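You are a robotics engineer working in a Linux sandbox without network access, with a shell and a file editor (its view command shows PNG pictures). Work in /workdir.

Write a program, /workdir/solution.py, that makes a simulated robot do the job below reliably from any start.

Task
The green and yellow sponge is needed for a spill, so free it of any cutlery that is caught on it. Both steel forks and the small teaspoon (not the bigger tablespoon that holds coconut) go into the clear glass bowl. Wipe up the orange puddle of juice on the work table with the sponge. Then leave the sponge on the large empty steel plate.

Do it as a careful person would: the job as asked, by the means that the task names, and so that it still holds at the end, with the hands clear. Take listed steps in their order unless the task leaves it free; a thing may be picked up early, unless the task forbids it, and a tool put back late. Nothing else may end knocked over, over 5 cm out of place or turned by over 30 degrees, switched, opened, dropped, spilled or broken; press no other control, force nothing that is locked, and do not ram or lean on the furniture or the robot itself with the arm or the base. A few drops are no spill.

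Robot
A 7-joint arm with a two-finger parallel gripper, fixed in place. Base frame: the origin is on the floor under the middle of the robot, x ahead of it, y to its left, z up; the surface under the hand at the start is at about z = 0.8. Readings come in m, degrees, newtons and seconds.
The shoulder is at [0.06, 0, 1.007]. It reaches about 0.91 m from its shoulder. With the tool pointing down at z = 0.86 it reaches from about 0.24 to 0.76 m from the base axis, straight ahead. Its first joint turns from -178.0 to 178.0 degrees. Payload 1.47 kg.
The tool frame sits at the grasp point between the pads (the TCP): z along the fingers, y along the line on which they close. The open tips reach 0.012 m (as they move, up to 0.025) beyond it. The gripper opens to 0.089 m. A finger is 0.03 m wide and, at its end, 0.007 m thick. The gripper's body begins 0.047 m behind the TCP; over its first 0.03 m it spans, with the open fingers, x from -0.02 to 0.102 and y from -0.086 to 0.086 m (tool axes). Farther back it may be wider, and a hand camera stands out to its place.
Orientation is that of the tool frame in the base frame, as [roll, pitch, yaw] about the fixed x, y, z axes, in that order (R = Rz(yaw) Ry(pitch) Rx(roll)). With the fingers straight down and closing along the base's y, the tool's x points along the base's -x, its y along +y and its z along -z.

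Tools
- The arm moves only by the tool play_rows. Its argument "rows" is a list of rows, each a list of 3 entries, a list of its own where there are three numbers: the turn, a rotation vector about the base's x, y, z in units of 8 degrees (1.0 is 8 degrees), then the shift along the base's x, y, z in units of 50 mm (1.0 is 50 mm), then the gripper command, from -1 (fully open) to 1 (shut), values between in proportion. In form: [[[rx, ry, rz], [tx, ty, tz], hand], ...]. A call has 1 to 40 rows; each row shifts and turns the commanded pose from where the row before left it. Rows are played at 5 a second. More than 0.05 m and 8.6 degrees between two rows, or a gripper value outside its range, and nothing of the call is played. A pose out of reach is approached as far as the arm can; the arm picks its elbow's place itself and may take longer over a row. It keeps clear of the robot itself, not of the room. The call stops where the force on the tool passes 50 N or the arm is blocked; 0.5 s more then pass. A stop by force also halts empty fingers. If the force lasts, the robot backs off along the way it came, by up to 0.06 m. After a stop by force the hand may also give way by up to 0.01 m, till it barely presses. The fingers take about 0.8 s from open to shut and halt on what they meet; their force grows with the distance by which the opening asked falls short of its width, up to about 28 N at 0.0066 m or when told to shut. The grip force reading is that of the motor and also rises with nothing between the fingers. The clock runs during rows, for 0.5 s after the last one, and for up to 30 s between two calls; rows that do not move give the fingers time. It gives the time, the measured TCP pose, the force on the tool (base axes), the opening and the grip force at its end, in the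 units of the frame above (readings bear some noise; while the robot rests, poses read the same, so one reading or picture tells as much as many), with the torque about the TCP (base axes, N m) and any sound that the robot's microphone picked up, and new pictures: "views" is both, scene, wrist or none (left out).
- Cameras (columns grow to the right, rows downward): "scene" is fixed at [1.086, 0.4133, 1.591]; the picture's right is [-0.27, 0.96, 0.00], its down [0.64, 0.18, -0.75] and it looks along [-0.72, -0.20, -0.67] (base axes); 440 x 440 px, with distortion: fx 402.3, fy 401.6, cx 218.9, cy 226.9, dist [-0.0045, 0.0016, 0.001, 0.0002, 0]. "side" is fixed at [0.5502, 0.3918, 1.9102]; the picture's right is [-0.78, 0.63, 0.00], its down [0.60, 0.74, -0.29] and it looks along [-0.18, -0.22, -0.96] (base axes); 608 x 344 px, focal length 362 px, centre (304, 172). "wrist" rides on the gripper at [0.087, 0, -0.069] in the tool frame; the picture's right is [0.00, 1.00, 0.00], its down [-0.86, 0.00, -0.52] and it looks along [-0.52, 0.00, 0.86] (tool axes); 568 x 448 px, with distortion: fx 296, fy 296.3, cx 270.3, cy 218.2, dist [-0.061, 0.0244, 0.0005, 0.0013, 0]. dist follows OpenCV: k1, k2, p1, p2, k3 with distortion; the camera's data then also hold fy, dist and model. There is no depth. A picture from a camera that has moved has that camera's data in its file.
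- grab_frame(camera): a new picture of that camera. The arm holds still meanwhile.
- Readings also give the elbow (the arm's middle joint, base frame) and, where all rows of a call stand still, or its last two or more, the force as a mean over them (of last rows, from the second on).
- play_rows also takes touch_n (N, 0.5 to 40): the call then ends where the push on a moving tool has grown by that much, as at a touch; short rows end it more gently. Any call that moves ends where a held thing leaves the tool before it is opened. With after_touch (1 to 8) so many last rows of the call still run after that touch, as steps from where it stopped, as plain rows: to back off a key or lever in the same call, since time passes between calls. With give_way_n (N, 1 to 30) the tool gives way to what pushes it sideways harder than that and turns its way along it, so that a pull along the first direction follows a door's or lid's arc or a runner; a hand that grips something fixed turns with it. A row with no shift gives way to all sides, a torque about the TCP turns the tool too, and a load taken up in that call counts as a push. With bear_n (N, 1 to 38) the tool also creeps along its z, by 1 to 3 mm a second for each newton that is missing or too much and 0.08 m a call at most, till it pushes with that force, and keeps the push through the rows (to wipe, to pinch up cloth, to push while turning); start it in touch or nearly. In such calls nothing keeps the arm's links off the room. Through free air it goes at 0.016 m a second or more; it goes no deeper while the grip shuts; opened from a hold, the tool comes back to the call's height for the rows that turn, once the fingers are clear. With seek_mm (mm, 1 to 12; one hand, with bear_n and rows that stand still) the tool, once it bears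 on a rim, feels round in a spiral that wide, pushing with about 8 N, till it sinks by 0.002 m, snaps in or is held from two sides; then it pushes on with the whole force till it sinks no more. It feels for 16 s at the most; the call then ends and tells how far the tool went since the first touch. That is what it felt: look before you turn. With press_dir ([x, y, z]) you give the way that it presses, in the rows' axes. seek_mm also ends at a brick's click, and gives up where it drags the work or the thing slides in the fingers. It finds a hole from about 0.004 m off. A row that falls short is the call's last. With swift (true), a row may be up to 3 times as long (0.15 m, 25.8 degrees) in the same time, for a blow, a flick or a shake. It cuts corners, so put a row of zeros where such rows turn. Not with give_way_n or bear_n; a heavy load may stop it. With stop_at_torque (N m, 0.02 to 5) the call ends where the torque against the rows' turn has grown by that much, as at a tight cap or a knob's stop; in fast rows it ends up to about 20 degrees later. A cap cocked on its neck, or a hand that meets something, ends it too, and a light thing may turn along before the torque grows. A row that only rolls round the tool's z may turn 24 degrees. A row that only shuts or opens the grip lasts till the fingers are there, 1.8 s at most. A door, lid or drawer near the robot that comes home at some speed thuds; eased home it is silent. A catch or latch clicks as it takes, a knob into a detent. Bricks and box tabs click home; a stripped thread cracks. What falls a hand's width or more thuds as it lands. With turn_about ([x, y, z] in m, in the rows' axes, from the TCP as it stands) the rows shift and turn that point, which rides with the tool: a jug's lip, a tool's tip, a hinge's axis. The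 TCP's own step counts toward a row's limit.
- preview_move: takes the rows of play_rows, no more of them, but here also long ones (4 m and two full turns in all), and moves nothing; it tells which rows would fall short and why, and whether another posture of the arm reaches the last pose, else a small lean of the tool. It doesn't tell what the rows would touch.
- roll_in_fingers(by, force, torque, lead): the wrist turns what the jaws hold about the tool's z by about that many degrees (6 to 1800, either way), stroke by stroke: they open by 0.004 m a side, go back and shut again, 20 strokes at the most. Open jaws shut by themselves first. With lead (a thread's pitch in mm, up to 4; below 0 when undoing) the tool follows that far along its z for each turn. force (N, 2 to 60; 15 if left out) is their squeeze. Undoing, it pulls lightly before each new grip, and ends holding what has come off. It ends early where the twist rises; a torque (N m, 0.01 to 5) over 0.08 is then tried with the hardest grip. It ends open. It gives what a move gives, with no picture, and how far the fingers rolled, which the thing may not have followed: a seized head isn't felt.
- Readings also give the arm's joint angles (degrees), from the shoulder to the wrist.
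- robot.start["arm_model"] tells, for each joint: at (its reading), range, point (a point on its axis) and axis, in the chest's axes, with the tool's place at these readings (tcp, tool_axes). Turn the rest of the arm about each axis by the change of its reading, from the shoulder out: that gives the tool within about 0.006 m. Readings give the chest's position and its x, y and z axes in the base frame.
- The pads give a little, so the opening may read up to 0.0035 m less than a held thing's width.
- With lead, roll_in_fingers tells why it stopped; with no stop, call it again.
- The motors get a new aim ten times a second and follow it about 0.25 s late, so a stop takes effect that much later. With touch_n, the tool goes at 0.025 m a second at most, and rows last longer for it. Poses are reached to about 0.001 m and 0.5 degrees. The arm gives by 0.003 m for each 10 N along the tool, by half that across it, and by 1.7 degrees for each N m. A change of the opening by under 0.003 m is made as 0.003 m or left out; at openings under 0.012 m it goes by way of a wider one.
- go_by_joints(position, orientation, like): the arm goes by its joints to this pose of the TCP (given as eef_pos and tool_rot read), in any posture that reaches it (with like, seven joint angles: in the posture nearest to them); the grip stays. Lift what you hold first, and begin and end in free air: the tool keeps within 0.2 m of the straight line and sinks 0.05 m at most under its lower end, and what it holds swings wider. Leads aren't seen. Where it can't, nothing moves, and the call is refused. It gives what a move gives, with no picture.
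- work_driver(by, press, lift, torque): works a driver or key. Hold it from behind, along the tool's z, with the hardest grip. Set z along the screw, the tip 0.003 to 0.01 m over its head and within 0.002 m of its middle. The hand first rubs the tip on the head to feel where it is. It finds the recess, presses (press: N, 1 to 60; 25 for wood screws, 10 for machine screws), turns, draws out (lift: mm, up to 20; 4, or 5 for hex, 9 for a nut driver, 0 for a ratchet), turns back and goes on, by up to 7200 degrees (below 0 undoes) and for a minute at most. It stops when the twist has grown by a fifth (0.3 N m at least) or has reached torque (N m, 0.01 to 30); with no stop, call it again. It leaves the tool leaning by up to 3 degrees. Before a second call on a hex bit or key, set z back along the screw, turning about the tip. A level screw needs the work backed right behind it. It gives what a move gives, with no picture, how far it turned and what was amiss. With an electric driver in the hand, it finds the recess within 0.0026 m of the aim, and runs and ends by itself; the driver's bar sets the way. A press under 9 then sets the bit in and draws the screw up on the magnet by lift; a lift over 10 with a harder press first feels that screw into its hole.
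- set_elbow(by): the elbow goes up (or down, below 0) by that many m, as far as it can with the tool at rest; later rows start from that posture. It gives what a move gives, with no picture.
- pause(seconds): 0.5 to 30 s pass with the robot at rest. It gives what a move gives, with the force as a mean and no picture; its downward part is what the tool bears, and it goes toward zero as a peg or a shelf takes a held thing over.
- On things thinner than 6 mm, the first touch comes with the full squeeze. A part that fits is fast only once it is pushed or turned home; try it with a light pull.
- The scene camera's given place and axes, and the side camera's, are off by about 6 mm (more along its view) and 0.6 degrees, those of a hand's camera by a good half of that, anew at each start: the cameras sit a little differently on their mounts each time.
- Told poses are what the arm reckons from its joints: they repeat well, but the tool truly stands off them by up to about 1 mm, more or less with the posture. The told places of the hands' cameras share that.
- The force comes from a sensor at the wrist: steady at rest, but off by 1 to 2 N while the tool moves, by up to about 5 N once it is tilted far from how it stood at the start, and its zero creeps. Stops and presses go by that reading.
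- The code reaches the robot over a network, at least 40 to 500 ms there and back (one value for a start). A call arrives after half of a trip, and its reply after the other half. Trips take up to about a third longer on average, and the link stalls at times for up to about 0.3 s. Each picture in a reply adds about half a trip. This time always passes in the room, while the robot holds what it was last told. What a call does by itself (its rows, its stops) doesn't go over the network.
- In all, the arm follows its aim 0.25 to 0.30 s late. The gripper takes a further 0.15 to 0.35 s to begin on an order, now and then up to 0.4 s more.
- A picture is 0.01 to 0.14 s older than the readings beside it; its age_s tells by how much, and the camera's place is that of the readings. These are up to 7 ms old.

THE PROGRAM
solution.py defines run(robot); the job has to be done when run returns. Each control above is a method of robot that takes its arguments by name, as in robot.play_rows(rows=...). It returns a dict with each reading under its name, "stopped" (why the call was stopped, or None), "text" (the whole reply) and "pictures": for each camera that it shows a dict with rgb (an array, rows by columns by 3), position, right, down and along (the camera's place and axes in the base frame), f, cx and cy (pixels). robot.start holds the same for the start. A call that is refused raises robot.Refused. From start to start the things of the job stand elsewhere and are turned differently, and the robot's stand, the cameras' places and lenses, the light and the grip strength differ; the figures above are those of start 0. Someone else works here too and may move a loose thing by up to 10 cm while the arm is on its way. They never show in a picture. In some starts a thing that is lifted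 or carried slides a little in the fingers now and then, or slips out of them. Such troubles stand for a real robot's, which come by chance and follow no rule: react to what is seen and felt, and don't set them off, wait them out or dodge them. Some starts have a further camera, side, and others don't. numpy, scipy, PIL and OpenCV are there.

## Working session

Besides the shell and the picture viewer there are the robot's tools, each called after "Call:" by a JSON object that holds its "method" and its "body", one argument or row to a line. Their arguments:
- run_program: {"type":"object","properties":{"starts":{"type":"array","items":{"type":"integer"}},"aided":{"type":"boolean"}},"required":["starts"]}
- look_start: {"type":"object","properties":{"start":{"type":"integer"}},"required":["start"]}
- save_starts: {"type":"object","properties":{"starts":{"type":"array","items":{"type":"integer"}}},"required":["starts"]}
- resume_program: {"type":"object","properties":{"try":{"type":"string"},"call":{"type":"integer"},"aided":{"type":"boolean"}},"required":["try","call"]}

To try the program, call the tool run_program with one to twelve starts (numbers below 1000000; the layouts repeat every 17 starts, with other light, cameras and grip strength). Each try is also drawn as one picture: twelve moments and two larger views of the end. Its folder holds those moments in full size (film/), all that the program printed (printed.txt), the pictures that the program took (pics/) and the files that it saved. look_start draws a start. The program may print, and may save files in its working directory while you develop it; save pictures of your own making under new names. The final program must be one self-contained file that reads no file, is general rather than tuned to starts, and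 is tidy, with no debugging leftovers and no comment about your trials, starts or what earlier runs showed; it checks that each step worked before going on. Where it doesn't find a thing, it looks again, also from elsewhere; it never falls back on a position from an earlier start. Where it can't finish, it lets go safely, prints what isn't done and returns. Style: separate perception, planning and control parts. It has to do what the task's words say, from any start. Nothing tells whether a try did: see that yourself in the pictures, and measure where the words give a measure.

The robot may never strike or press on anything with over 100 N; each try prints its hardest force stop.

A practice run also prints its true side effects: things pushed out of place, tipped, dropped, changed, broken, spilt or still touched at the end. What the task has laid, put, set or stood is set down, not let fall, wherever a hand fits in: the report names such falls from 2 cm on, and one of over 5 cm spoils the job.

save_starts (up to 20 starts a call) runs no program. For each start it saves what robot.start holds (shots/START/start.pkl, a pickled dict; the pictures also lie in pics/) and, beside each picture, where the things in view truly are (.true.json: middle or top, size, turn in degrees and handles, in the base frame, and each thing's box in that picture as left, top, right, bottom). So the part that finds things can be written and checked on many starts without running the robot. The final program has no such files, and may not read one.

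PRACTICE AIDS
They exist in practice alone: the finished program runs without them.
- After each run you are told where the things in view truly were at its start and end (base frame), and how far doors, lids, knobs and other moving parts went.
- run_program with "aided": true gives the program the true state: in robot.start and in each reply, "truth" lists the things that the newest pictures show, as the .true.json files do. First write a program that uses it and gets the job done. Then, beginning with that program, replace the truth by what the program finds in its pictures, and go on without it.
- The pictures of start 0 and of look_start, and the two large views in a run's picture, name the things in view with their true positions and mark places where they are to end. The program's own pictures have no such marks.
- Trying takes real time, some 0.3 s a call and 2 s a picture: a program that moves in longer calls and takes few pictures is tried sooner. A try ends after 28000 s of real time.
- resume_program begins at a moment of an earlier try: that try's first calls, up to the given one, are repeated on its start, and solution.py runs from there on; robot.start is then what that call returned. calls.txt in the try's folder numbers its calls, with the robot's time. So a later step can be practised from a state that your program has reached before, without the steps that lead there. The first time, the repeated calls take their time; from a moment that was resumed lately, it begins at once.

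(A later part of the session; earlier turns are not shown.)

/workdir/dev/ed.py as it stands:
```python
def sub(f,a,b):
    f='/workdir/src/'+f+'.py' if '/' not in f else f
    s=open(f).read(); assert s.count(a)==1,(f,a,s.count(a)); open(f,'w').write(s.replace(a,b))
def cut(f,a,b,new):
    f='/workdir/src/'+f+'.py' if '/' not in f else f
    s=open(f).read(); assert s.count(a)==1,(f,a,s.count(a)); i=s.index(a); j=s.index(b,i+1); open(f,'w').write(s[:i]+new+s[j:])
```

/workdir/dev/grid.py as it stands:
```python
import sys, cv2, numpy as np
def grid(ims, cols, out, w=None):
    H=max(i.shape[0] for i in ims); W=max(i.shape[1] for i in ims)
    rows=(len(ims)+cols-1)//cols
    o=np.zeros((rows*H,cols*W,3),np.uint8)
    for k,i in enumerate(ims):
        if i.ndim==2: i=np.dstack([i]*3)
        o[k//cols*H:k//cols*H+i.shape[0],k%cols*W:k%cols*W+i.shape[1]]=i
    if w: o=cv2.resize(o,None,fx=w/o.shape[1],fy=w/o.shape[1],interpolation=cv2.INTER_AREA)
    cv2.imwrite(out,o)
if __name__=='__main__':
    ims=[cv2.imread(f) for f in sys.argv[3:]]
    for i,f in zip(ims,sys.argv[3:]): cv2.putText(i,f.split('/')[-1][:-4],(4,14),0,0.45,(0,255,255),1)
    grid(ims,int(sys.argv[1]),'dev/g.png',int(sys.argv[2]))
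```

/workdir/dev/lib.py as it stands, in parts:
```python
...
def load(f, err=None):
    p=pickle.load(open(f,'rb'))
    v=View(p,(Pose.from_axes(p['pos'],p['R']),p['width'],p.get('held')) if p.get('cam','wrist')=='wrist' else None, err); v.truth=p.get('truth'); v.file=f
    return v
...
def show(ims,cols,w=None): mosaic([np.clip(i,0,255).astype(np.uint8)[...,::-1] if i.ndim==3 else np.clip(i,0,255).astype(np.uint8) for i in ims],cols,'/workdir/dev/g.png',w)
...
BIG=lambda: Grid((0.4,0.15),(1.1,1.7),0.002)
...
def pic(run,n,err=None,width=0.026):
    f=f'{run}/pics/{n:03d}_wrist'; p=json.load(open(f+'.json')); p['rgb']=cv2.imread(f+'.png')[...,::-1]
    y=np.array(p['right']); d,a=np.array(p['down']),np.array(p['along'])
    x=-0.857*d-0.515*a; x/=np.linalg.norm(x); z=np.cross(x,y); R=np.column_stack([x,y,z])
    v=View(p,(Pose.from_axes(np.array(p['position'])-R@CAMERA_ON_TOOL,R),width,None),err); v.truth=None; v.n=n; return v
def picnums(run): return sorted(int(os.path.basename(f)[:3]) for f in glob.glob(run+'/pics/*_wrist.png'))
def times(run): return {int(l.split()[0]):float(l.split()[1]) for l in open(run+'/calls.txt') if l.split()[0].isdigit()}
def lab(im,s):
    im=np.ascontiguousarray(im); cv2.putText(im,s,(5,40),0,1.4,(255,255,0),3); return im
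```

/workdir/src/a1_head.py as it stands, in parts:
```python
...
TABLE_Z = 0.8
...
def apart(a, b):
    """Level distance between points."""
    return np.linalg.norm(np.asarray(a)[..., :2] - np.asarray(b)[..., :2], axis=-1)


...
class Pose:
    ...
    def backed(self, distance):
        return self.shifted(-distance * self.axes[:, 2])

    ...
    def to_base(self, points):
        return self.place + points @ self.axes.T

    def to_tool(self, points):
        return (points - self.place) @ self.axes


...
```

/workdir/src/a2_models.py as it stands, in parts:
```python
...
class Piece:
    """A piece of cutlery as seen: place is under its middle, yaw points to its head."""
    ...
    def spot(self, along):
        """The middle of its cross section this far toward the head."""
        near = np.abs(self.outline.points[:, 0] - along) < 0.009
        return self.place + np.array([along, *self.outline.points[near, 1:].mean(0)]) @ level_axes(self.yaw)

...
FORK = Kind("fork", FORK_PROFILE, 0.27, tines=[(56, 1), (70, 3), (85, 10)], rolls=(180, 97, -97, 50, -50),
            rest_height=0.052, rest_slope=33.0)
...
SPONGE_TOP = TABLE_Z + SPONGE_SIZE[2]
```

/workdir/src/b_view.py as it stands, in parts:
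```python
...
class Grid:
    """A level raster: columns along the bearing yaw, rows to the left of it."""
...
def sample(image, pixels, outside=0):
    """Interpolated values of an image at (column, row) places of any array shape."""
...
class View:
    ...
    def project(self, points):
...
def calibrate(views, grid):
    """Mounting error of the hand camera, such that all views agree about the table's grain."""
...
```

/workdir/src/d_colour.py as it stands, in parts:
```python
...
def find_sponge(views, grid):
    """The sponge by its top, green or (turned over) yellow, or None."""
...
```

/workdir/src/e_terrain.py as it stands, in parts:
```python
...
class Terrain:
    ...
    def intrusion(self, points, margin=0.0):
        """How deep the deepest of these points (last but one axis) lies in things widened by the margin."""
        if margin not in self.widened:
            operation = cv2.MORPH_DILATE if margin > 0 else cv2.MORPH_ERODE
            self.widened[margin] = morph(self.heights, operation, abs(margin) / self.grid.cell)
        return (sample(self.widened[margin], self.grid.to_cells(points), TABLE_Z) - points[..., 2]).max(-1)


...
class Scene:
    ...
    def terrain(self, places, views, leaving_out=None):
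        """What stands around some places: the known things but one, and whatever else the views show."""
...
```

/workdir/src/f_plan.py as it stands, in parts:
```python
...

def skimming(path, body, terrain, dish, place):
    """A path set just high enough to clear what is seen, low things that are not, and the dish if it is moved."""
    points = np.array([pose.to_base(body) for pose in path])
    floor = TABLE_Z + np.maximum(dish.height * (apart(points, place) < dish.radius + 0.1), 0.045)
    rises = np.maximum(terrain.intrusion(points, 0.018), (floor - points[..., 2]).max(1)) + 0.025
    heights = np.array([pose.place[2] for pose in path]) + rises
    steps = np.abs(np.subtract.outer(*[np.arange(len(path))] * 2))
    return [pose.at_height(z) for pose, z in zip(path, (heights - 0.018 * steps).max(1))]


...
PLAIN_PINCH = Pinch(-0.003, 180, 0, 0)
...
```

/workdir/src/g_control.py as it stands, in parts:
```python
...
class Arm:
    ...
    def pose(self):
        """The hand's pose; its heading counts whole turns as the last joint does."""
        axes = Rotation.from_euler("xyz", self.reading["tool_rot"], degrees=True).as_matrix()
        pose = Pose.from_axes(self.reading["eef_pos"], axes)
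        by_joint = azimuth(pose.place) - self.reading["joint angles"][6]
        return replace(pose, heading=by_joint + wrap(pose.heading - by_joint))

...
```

```bash
cd /workdir; grep -n "def pic\b\|def pic(\|def picnums\|def lab\|def times" -A7 dev/lib.py | head -50; python3 - <<'EOF'
exec(open('/workdir/dev/lib.py').read())
run='runs/030_start40006'; T=times(run); ns=picnums(run); print([(n,T.get(n)) for n in ns])
show([lab(pic(run,n).rgb,'%d %ds'%(n,T.get(n,0))) for n in ns[8:32]],6,1900)
EOF
```

```text
24:def label(vs,p,yaw):
25-    b=min([(apart(t['centre'],p),n,t) for n in('fork','teaspoon','tablespoon','glass mixing bowl','draining plate') for t in alltruth(vs,n)],key=lambda x:x[0],default=(1,))
26-    if b[0]>0.05: return '-'
27-    d=level_axes(b[2]['yaw'])@(p-np.array(b[2]['centre']))*1000
28-    return '%s:%.0f,%.0f/%.0f'%(b[1][:4],d[0],d[1],wrap(yaw-b[2]['yaw']))
29-def pl(vs,ps): return ' '.join('[%s%s %.2f %s]'%(p.kind.name[:3],oid(p),p.score,label(vs,p.place,p.yaw)) for p in ps)
30-def syaw(t):
31-    c=np.array(t['corners'])[:,:2]; return bearing(max((c[1]-c[0],c[2]-c[1]),key=np.linalg.norm))
--
62:def pic(run,n,err=None,width=0.026):
63-    f=f'{run}/pics/{n:03d}_wrist'; p=json.load(open(f+'.json')); p['rgb']=cv2.imread(f+'.png')[...,::-1]
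64-    y=np.array(p['right']); d,a=np.array(p['down']),np.array(p['along'])
65-    x=-0.857*d-0.515*a; x/=np.linalg.norm(x); z=np.cross(x,y); R=np.column_stack([x,y,z])
66-    v=View(p,(Pose.from_axes(np.array(p['position'])-R@CAMERA_ON_TOOL,R),width,None),err); v.truth=None; v.n=n; return v
67:def picnums(run): return sorted(int(os.path.basename(f)[:3]) for f in glob.glob(run+'/pics/*_wrist.png'))
68:def times(run): return {int(l.split()[0]):float(l.split()[1]) for l in open(run+'/calls.txt') if l.split()[0].isdigit()}
69:def lab(im,s):
70-    im=np.ascontiguousarray(im); cv2.putText(im,s,(5,40),0,1.4,(255,255,0),3); return im
[(0, None), (4, 12.1), (6, 14.9), (9, 18.3), (12, 20.3), (15, 23.4), (18, 27.2), (20, 28.7), (24, 66.1), (27, 73.1), (34, 84.2), (38, 88.6), (52, 113.5), (57, 138.0), (63, 145.3), (66, 151.0), (72, 162.9), (75, 170.7), (86, 194.6), (91, 200.7), (97, 210.5), (100, 217.5), (105, 225.8), (109, 230.1), (119, 261.3), (122, 264.2), (127, 271.6), (132, 282.1), (135, 290.4), (137, 295.2), (144, 310.7), (147, 317.5), (151, 322.2), (166, None), (169, None), (177, None)]
```

View /workdir/dev/g.png

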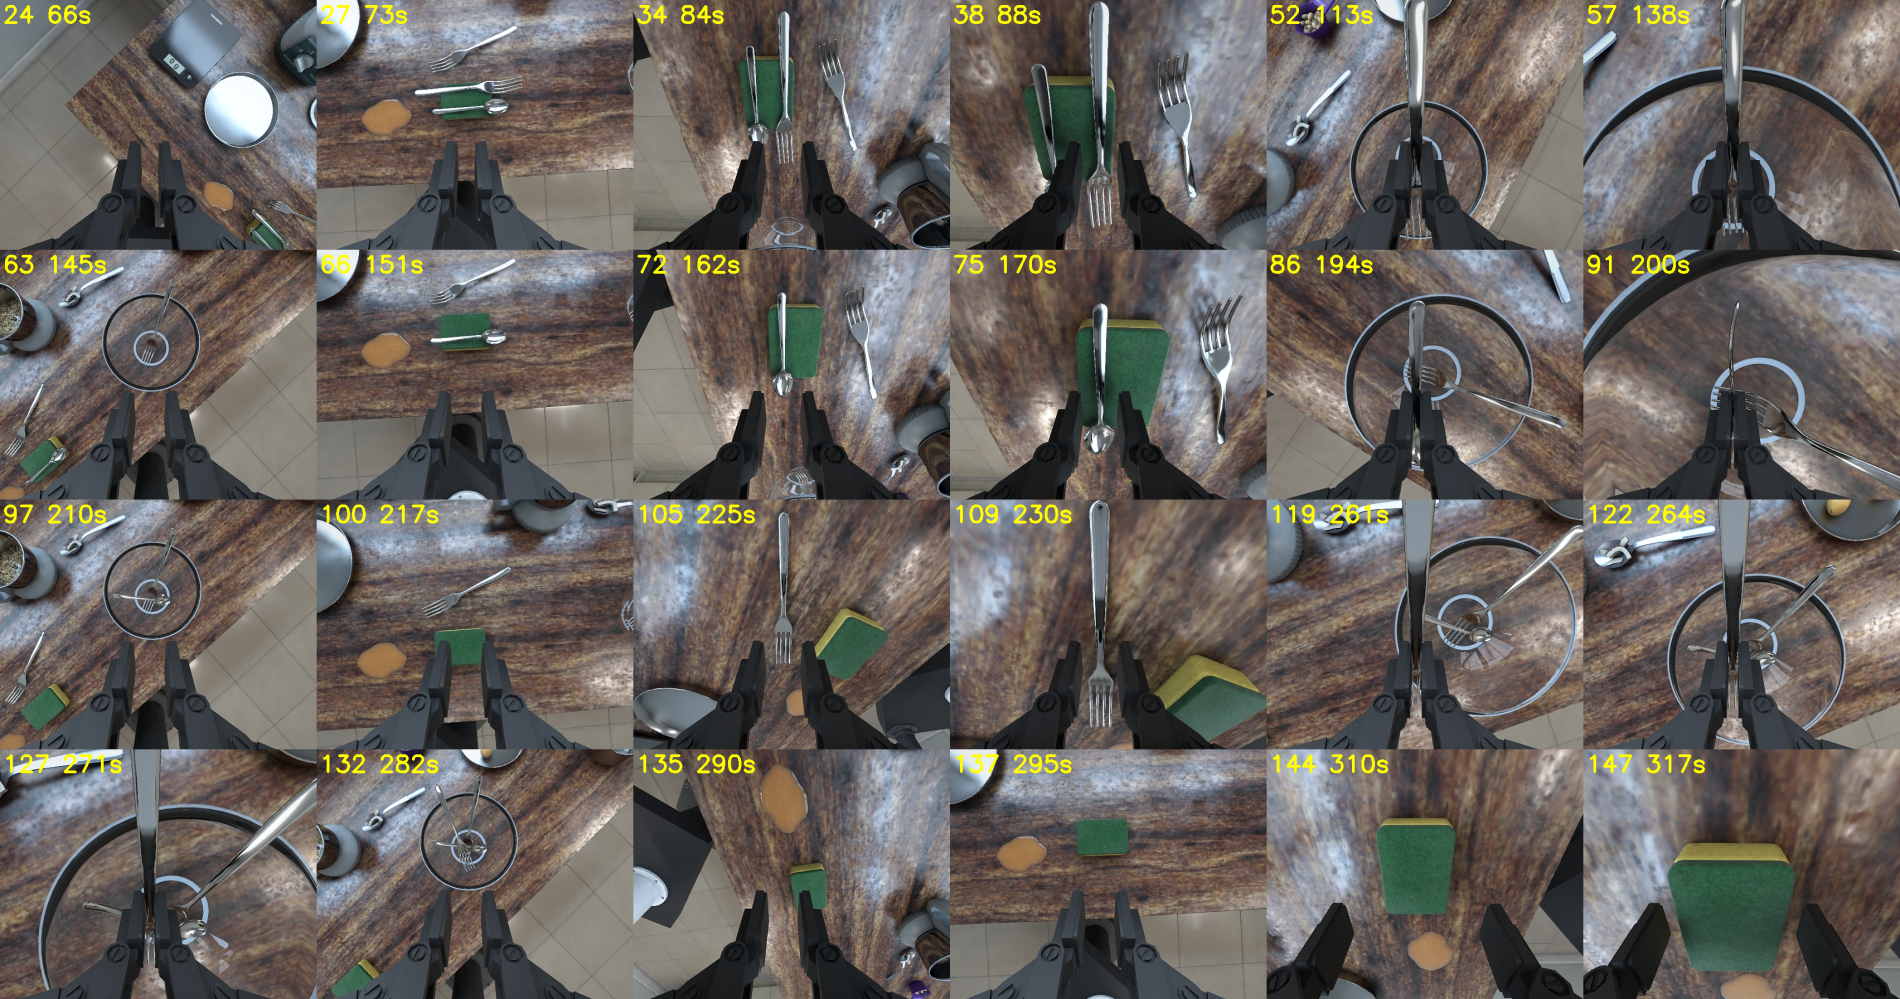

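```bash
cd /workdir; sed -n '109,123p' runs/030_start40006/calls.txt | tr '\n' ';'; ls runs/030_start40006/film runs/030_start40006; python3 - <<'EOF'
exec(open('/workdir/dev/lib.py').read())
run='runs/030_start40006'
ims=[]
for n0,n1,sup in ((38,52,SPONGE_TOP-0.004),(109,119,0.8)):
    v=pic(run,n1); P=v.tool[0]; print(n1,P.place.round(3),round(P.heading),round(P.pitch),round(P.roll))
    im=v.rgb.copy()
    for slope,col in ((0,(255,0,0)),(15,(0,255,0)),(30,(0,120,255))):
        pc=Piece(FORK,FORK.face_up,np.array([0.5,0,0.8]),0.0,1); q=PLAIN_PINCH.pose(pc).backed(0.001)
        h=q.to_tool(pc.points); piv=q.to_tool(pc.spot(-0.003))
        h=Rotation.from_euler('y',slope,degrees=True).apply(h-piv)+piv
        for c in v.project(P.to_base(h)): cv2.circle(im,tuple(c.round().astype(int)),1,col,-1)
    ims.append(im)
show(ims,2,1300)
EOF
```

```text
109 230.1 s play_rows;110 231.6 s play_rows;111 231.6 s grab_frame;112 248.7 s play_rows;113 248.8 s grab_frame;114 252.6 s play_rows;115 252.6 s grab_frame;116 253.4 s preview_move;117 255.4 s play_rows;118 259.5 s play_rows;119 261.3 s go_by_joints;120 263.0 s play_rows;121 263.1 s grab_frame;122 264.2 s play_rows;123 266.1 s play_rows;runs/030_start40006:
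calls.txt
film
film.png
pics
printed.txt
solution.py

runs/030_start40006/film:
00_0s.png
01_15s.png
02_62s.png
03_78s.png
04_104s.png
05_130s.png
06_155s.png
07_172s.png
08_210s.png
09_249s.png
10_295s.png
11_322s.png
52 [0.697 0.028 1.02 ] -17 32 0
119 [0.678 0.064 0.964] 24 25 0
```

View /workdir/dev/g.png

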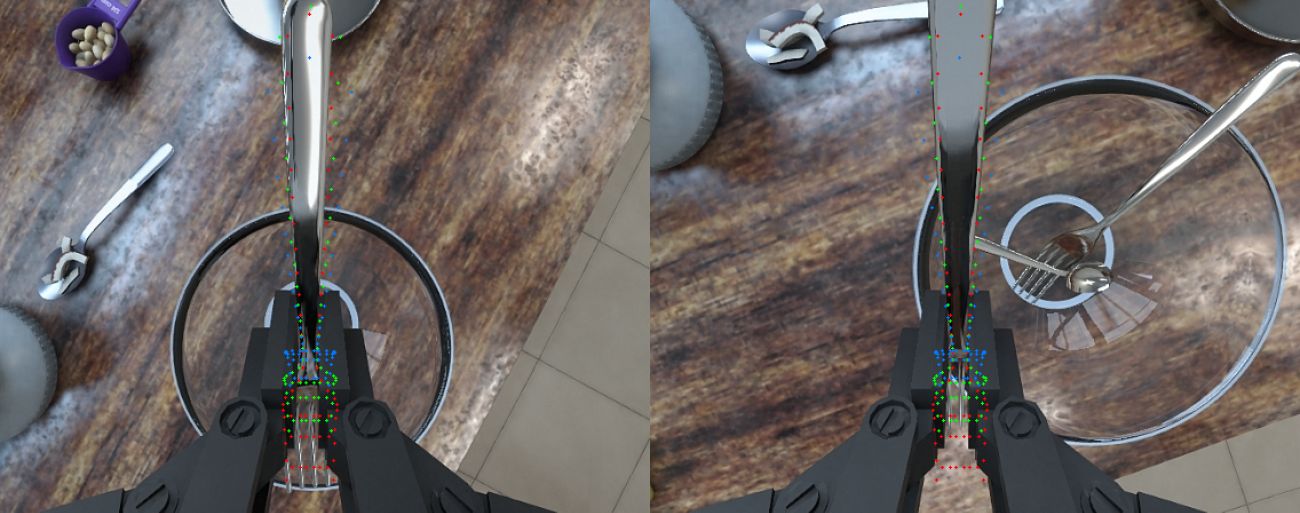

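```bash
cd /workdir; cat > dev/t58.py <<'EOF'
exec(open('/workdir/dev/lib.py').read())
R=[]
for r in sorted(glob.glob('/workdir/runs/0[12]*')):
    for f in sorted(glob.glob(r+'/p*_dishshift.pkl')):
        p=pickle.load(open(f,'rb'))
        if p.get('held') is None or p['width']>0.02 or p['pos'][2]<0.93: continue
        v=load(f); P=v.tool[0]; h=p['held']
        g=cv2.GaussianBlur(v.rgb,(0,0),0.8); gx=np.linalg.norm(cv2.Sobel(g,cv2.CV_32F,1,0),axis=2); gy=np.linalg.norm(cv2.Sobel(g,cv2.CV_32F,0,1),axis=2)
        piv=np.array([0,0,h[np.abs(h[:,0])<0.01,2].mean()]); hh=h[h[:,0]>0.02]
        best=[]
        for s in range(-60,61,4):
          for dx in (-0.006,-0.003,0,0.003,0.006):
            q=Rotation.from_euler('y',s,degrees=True).apply(hh-piv)+piv+(dx,0,0)
            c=v.project(P.to_base(q)); ok=(c[:,1]>3)&(c[:,1]<245)
            if ok.sum()<6: continue
            best.append((max(np.sqrt(sample(gx,c[ok]+np.outer(c[ok,1]-270,(k,0))+(du,0))).mean() for du in range(-10,11,1) for k in (-.03,-.015,0,.015,.03)),s))
        R.append((max(best)[1],f,len(h)>45,p['width']))
pickle.dump(R,open('/workdir/dev/pivot.pk','wb'))
for fork in (True,False):
    a=np.array([x[0] for x in R if x[2]==fork]); print(fork,len(a),dict(zip(*[z.tolist() for z in np.unique(a,return_counts=True)])))
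odd=sorted([x for x in R if x[2]],key=lambda x:-abs(x[0]))[:12]
show([lab(load(x[1]).rgb[:,150:400],'%d'%x[0]) for x in odd],12,1900); print([x[1][14:34] for x in odd])
EOF
timeout 550 python3 dev/t58.py
```

```text
True 171 {-60: 21, -56: 4, -52: 2, -48: 1, -44: 4, -40: 3, -32: 8, -28: 7, -24: 11, -20: 12, -16: 16, -12: 18, -8: 20, -4: 12, 0: 18, 4: 9, 8: 2, 12: 2, 56: 1}
False 92 {-60: 9, -56: 2, -52: 1, -48: 1, -44: 1, -40: 1, -36: 3, -32: 1, -28: 3, -20: 6, -16: 2, -12: 1, -8: 5, -4: 6, 0: 9, 4: 14, 8: 2, 12: 1, 16: 5, 20: 1, 24: 1, 28: 2, 32: 9, 36: 3, 40: 2, 44: 1}
['011_start10/p012_dis', '011_start23/p012_dis', '017_start10/p012_dis', '017_start11/p012_dis', '017_start8/p012_dish', '018_start26/p012_dis', '018_start27/p012_dis', '019_start33/p030_dis', '023_start1705/p012_d', '023_start1706/p012_d', '023_start1706/p028_d', '024_start1702/p026_d']
```

View /workdir/dev/g.png

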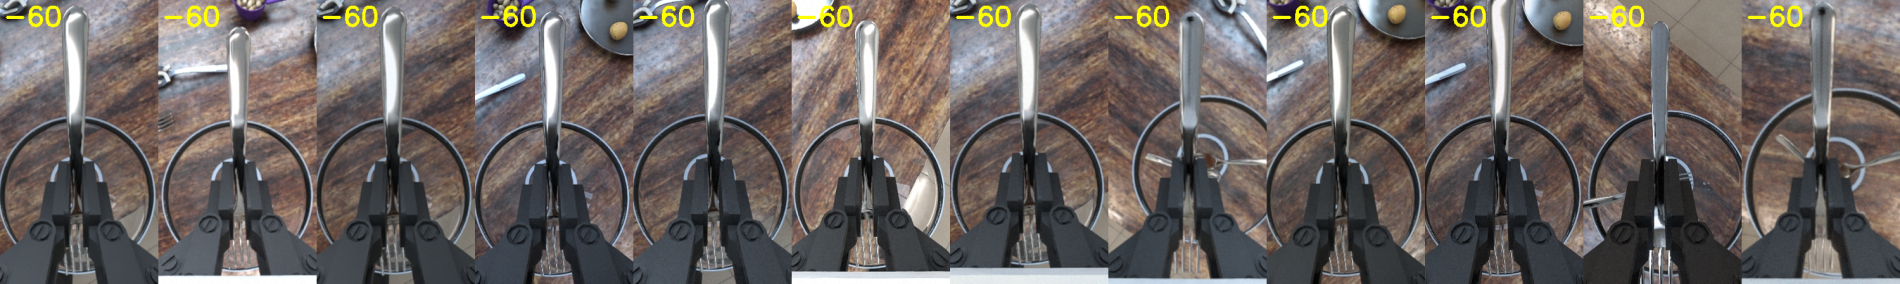

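```bash
cd /workdir; python3 - <<'EOF'
exec(open('/workdir/dev/lib.py').read())
R=[x for x in pickle.load(open('dev/pivot.pk','rb')) if x[2]]
ims=[]
for i,x in enumerate(R):
    v=load(x[1]); c=int(v.centre[0]); im=np.ascontiguousarray(v.rgb[:,c-38:c+38]); cv2.putText(im,str(i),(2,240),0,0.8,(255,255,0),2); ims.append(im)
show(ims,43,2000)
EOF
```

```text
(no output)
```

View /workdir/dev/g.png

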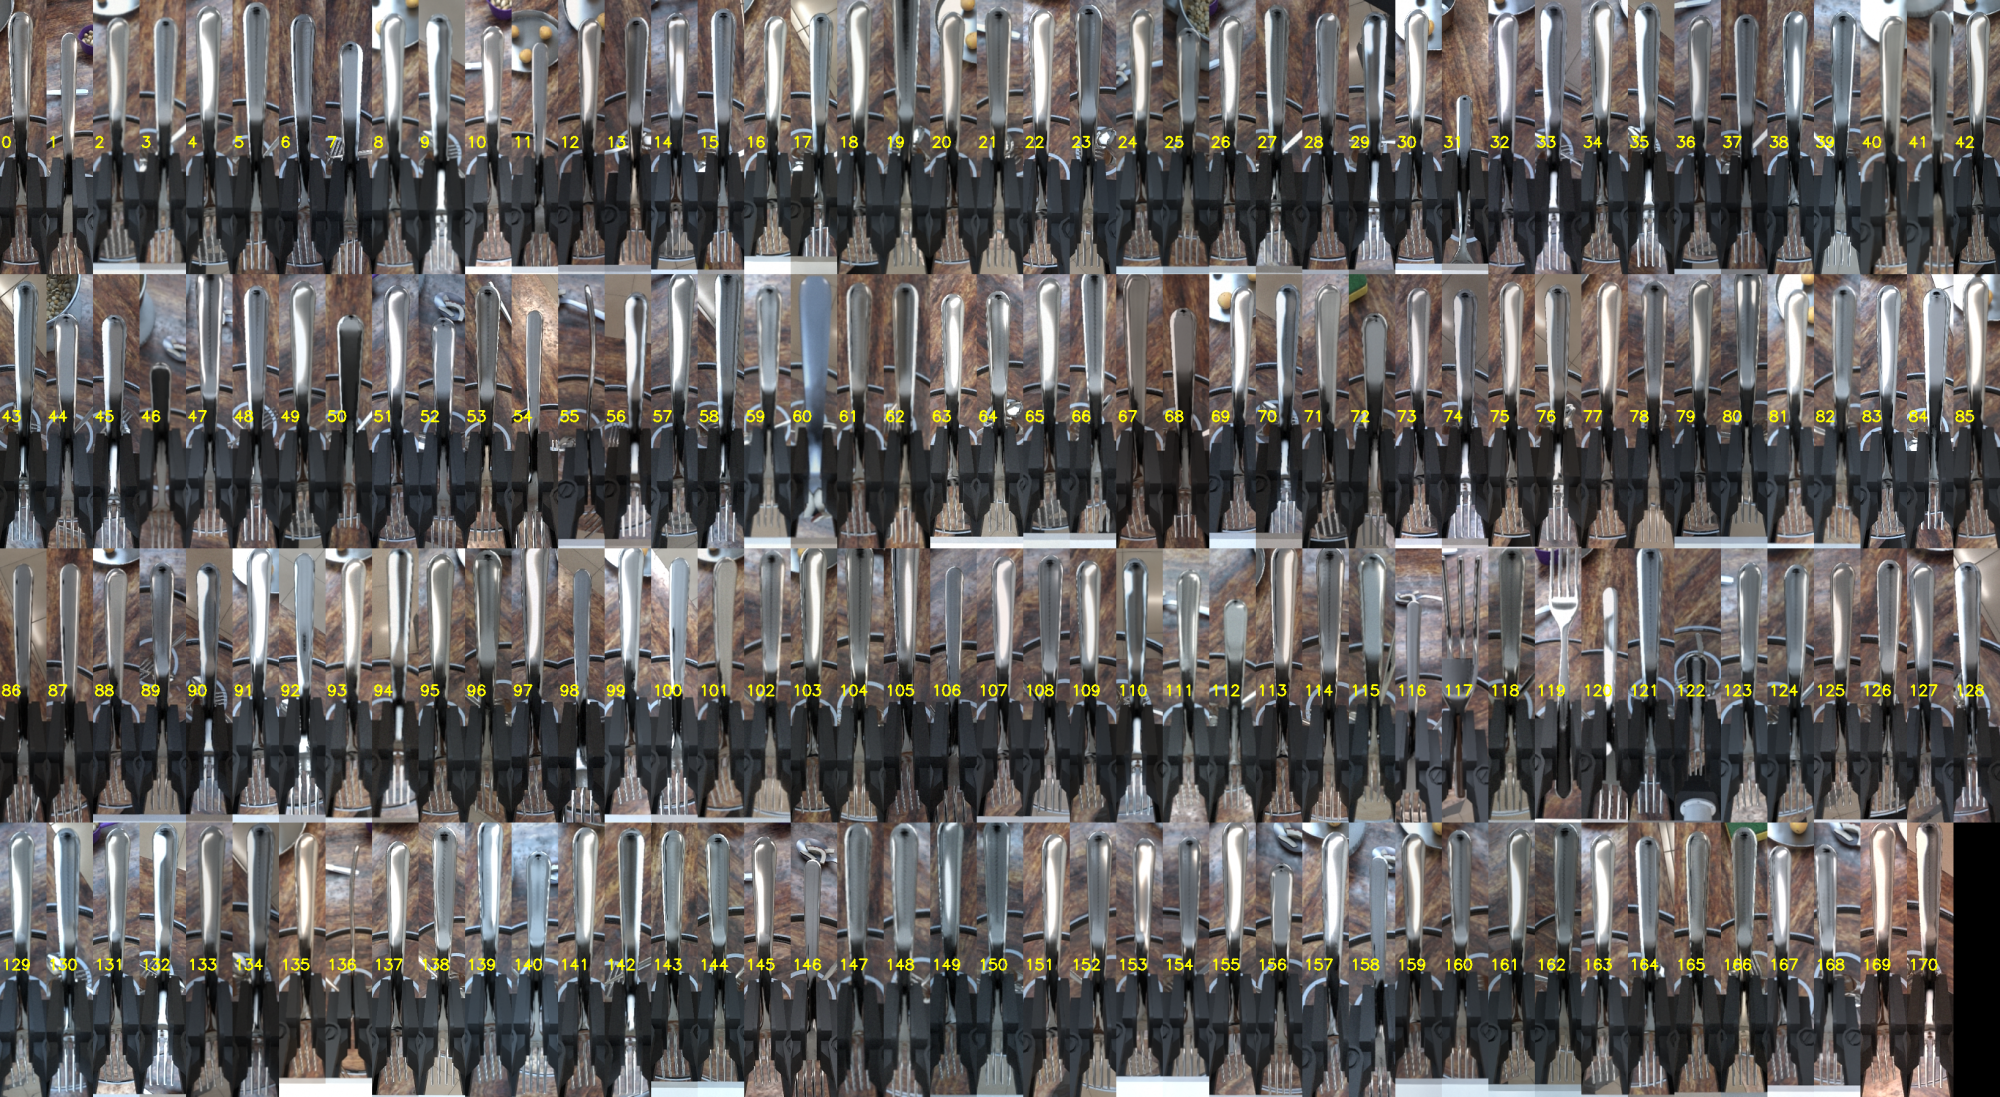

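```bash
cd /workdir; python3 - <<'EOF'
exec(open('/workdir/dev/ed.py').read())
cut('f_plan','def skimming','    heights = np.array','''def pivoted(body):
    """These points of the tool frame, also swung as far to both sides as a load may pivot between the pads."""
    pads = np.array([0.0, 0.0, 0.015])
    return np.vstack([Rotation.from_euler("y", angle, degrees=True).apply(body - pads) + pads
                      for angle in (-35, -18, 0, 18, 35)])


def skimming(path, body, terrain, dish, place):
    """A path set just high enough to clear what is seen, low things that are not, and the dish if it is moved."""
    points, swept = (np.array([pose.to_base(shape) for pose in path]) for shape in (body, pivoted(body)))
    floor = TABLE_Z + np.maximum(dish.height * (apart(points, place) < dish.radius + 0.1), 0.045)
    rises = np.maximum(terrain.intrusion(swept, 0.018) + 0.018, (floor - points[..., 2]).max(1) + 0.025)
''')
EOF
python3 - <<'EOF'
exec(open('/workdir/dev/lib.py').read())
run='runs/030_start40009'; ns=picnums(run)
vs=[pic(run,n,width=0.012) for n in ns[1:9]]; err=calibrate(vs,BIG()); print(err.round(4))
ims=[]
for n in ns[27:42]:
    v=pic(run,n,err,0.089); P=v.tool[0]
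    s=find_sponge([v],Grid((0.37,-0.02),(0.3,0.3),0.002))
    print(n,P.place.round(3),round(P.heading),round(P.pitch),s and (s.place.round(3),s.yaw,round(s.bare,2)))
    ims.append(lab(v.rgb,str(n)))
show(ims[:12],6,1900)
EOF
```

```text
[ 0.004   0.0003  0.0055 -0.0005 -0.003  -0.0032]
131 [ 0.356 -0.209  1.036] -109 31 None
134 [ 0.226 -0.323  1.035] 11 31 (array([ 0.37 , -0.034,  0.832]), 90, np.float32(0.85))
137 [0.35  0.106 1.021] 88 0 (array([ 0.367, -0.011,  0.832]), 90, np.float32(0.74))
139 [ 0.312 -0.099  1.035] 57 31 (array([ 0.369, -0.02 ,  0.832]), 92, np.float32(1.0))
146 [ 0.368 -0.018  0.893] -92 0 (array([ 0.368, -0.025,  0.832]), 88, np.float32(1.0))
149 [ 0.368 -0.024  0.834] -92 0 (array([ 0.367, -0.041,  0.832]), 90, np.float32(0.77))
154 [0.321 0.073 1.035] -63 31 (array([ 0.369, -0.022,  0.832]), 92, np.float32(1.0))
158 [ 0.312 -0.1    1.035] 57 31 (array([ 0.369, -0.021,  0.832]), 92, np.float32(1.0))
160 [ 0.314 -0.103  1.035] 56 31 (array([ 0.369, -0.021,  0.832]), 92, np.float32(1.0))
167 [ 0.369 -0.018  0.893] -88 0 (array([ 0.368, -0.025,  0.832]), 88, np.float32(1.0))
170 [ 0.369 -0.024  0.833] -92 0 (array([ 0.367, -0.041,  0.832]), 90, np.float32(0.75))
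175 [0.325 0.069 1.035] -64 31 (array([ 0.369, -0.022,  0.832]), 92, np.float32(1.0))
179 [ 0.314 -0.103  1.035] 56 31 (array([ 0.369, -0.02 ,  0.832]), 88, np.float32(1.0))
181 [ 0.314 -0.103  1.036] 56 31 (array([ 0.369, -0.02 ,  0.832]), 88, np.float32(1.0))
187 [ 0.368 -0.019  0.894] -92 0 (array([ 0.368, -0.025,  0.832]), 88, np.float32(1.0))
```

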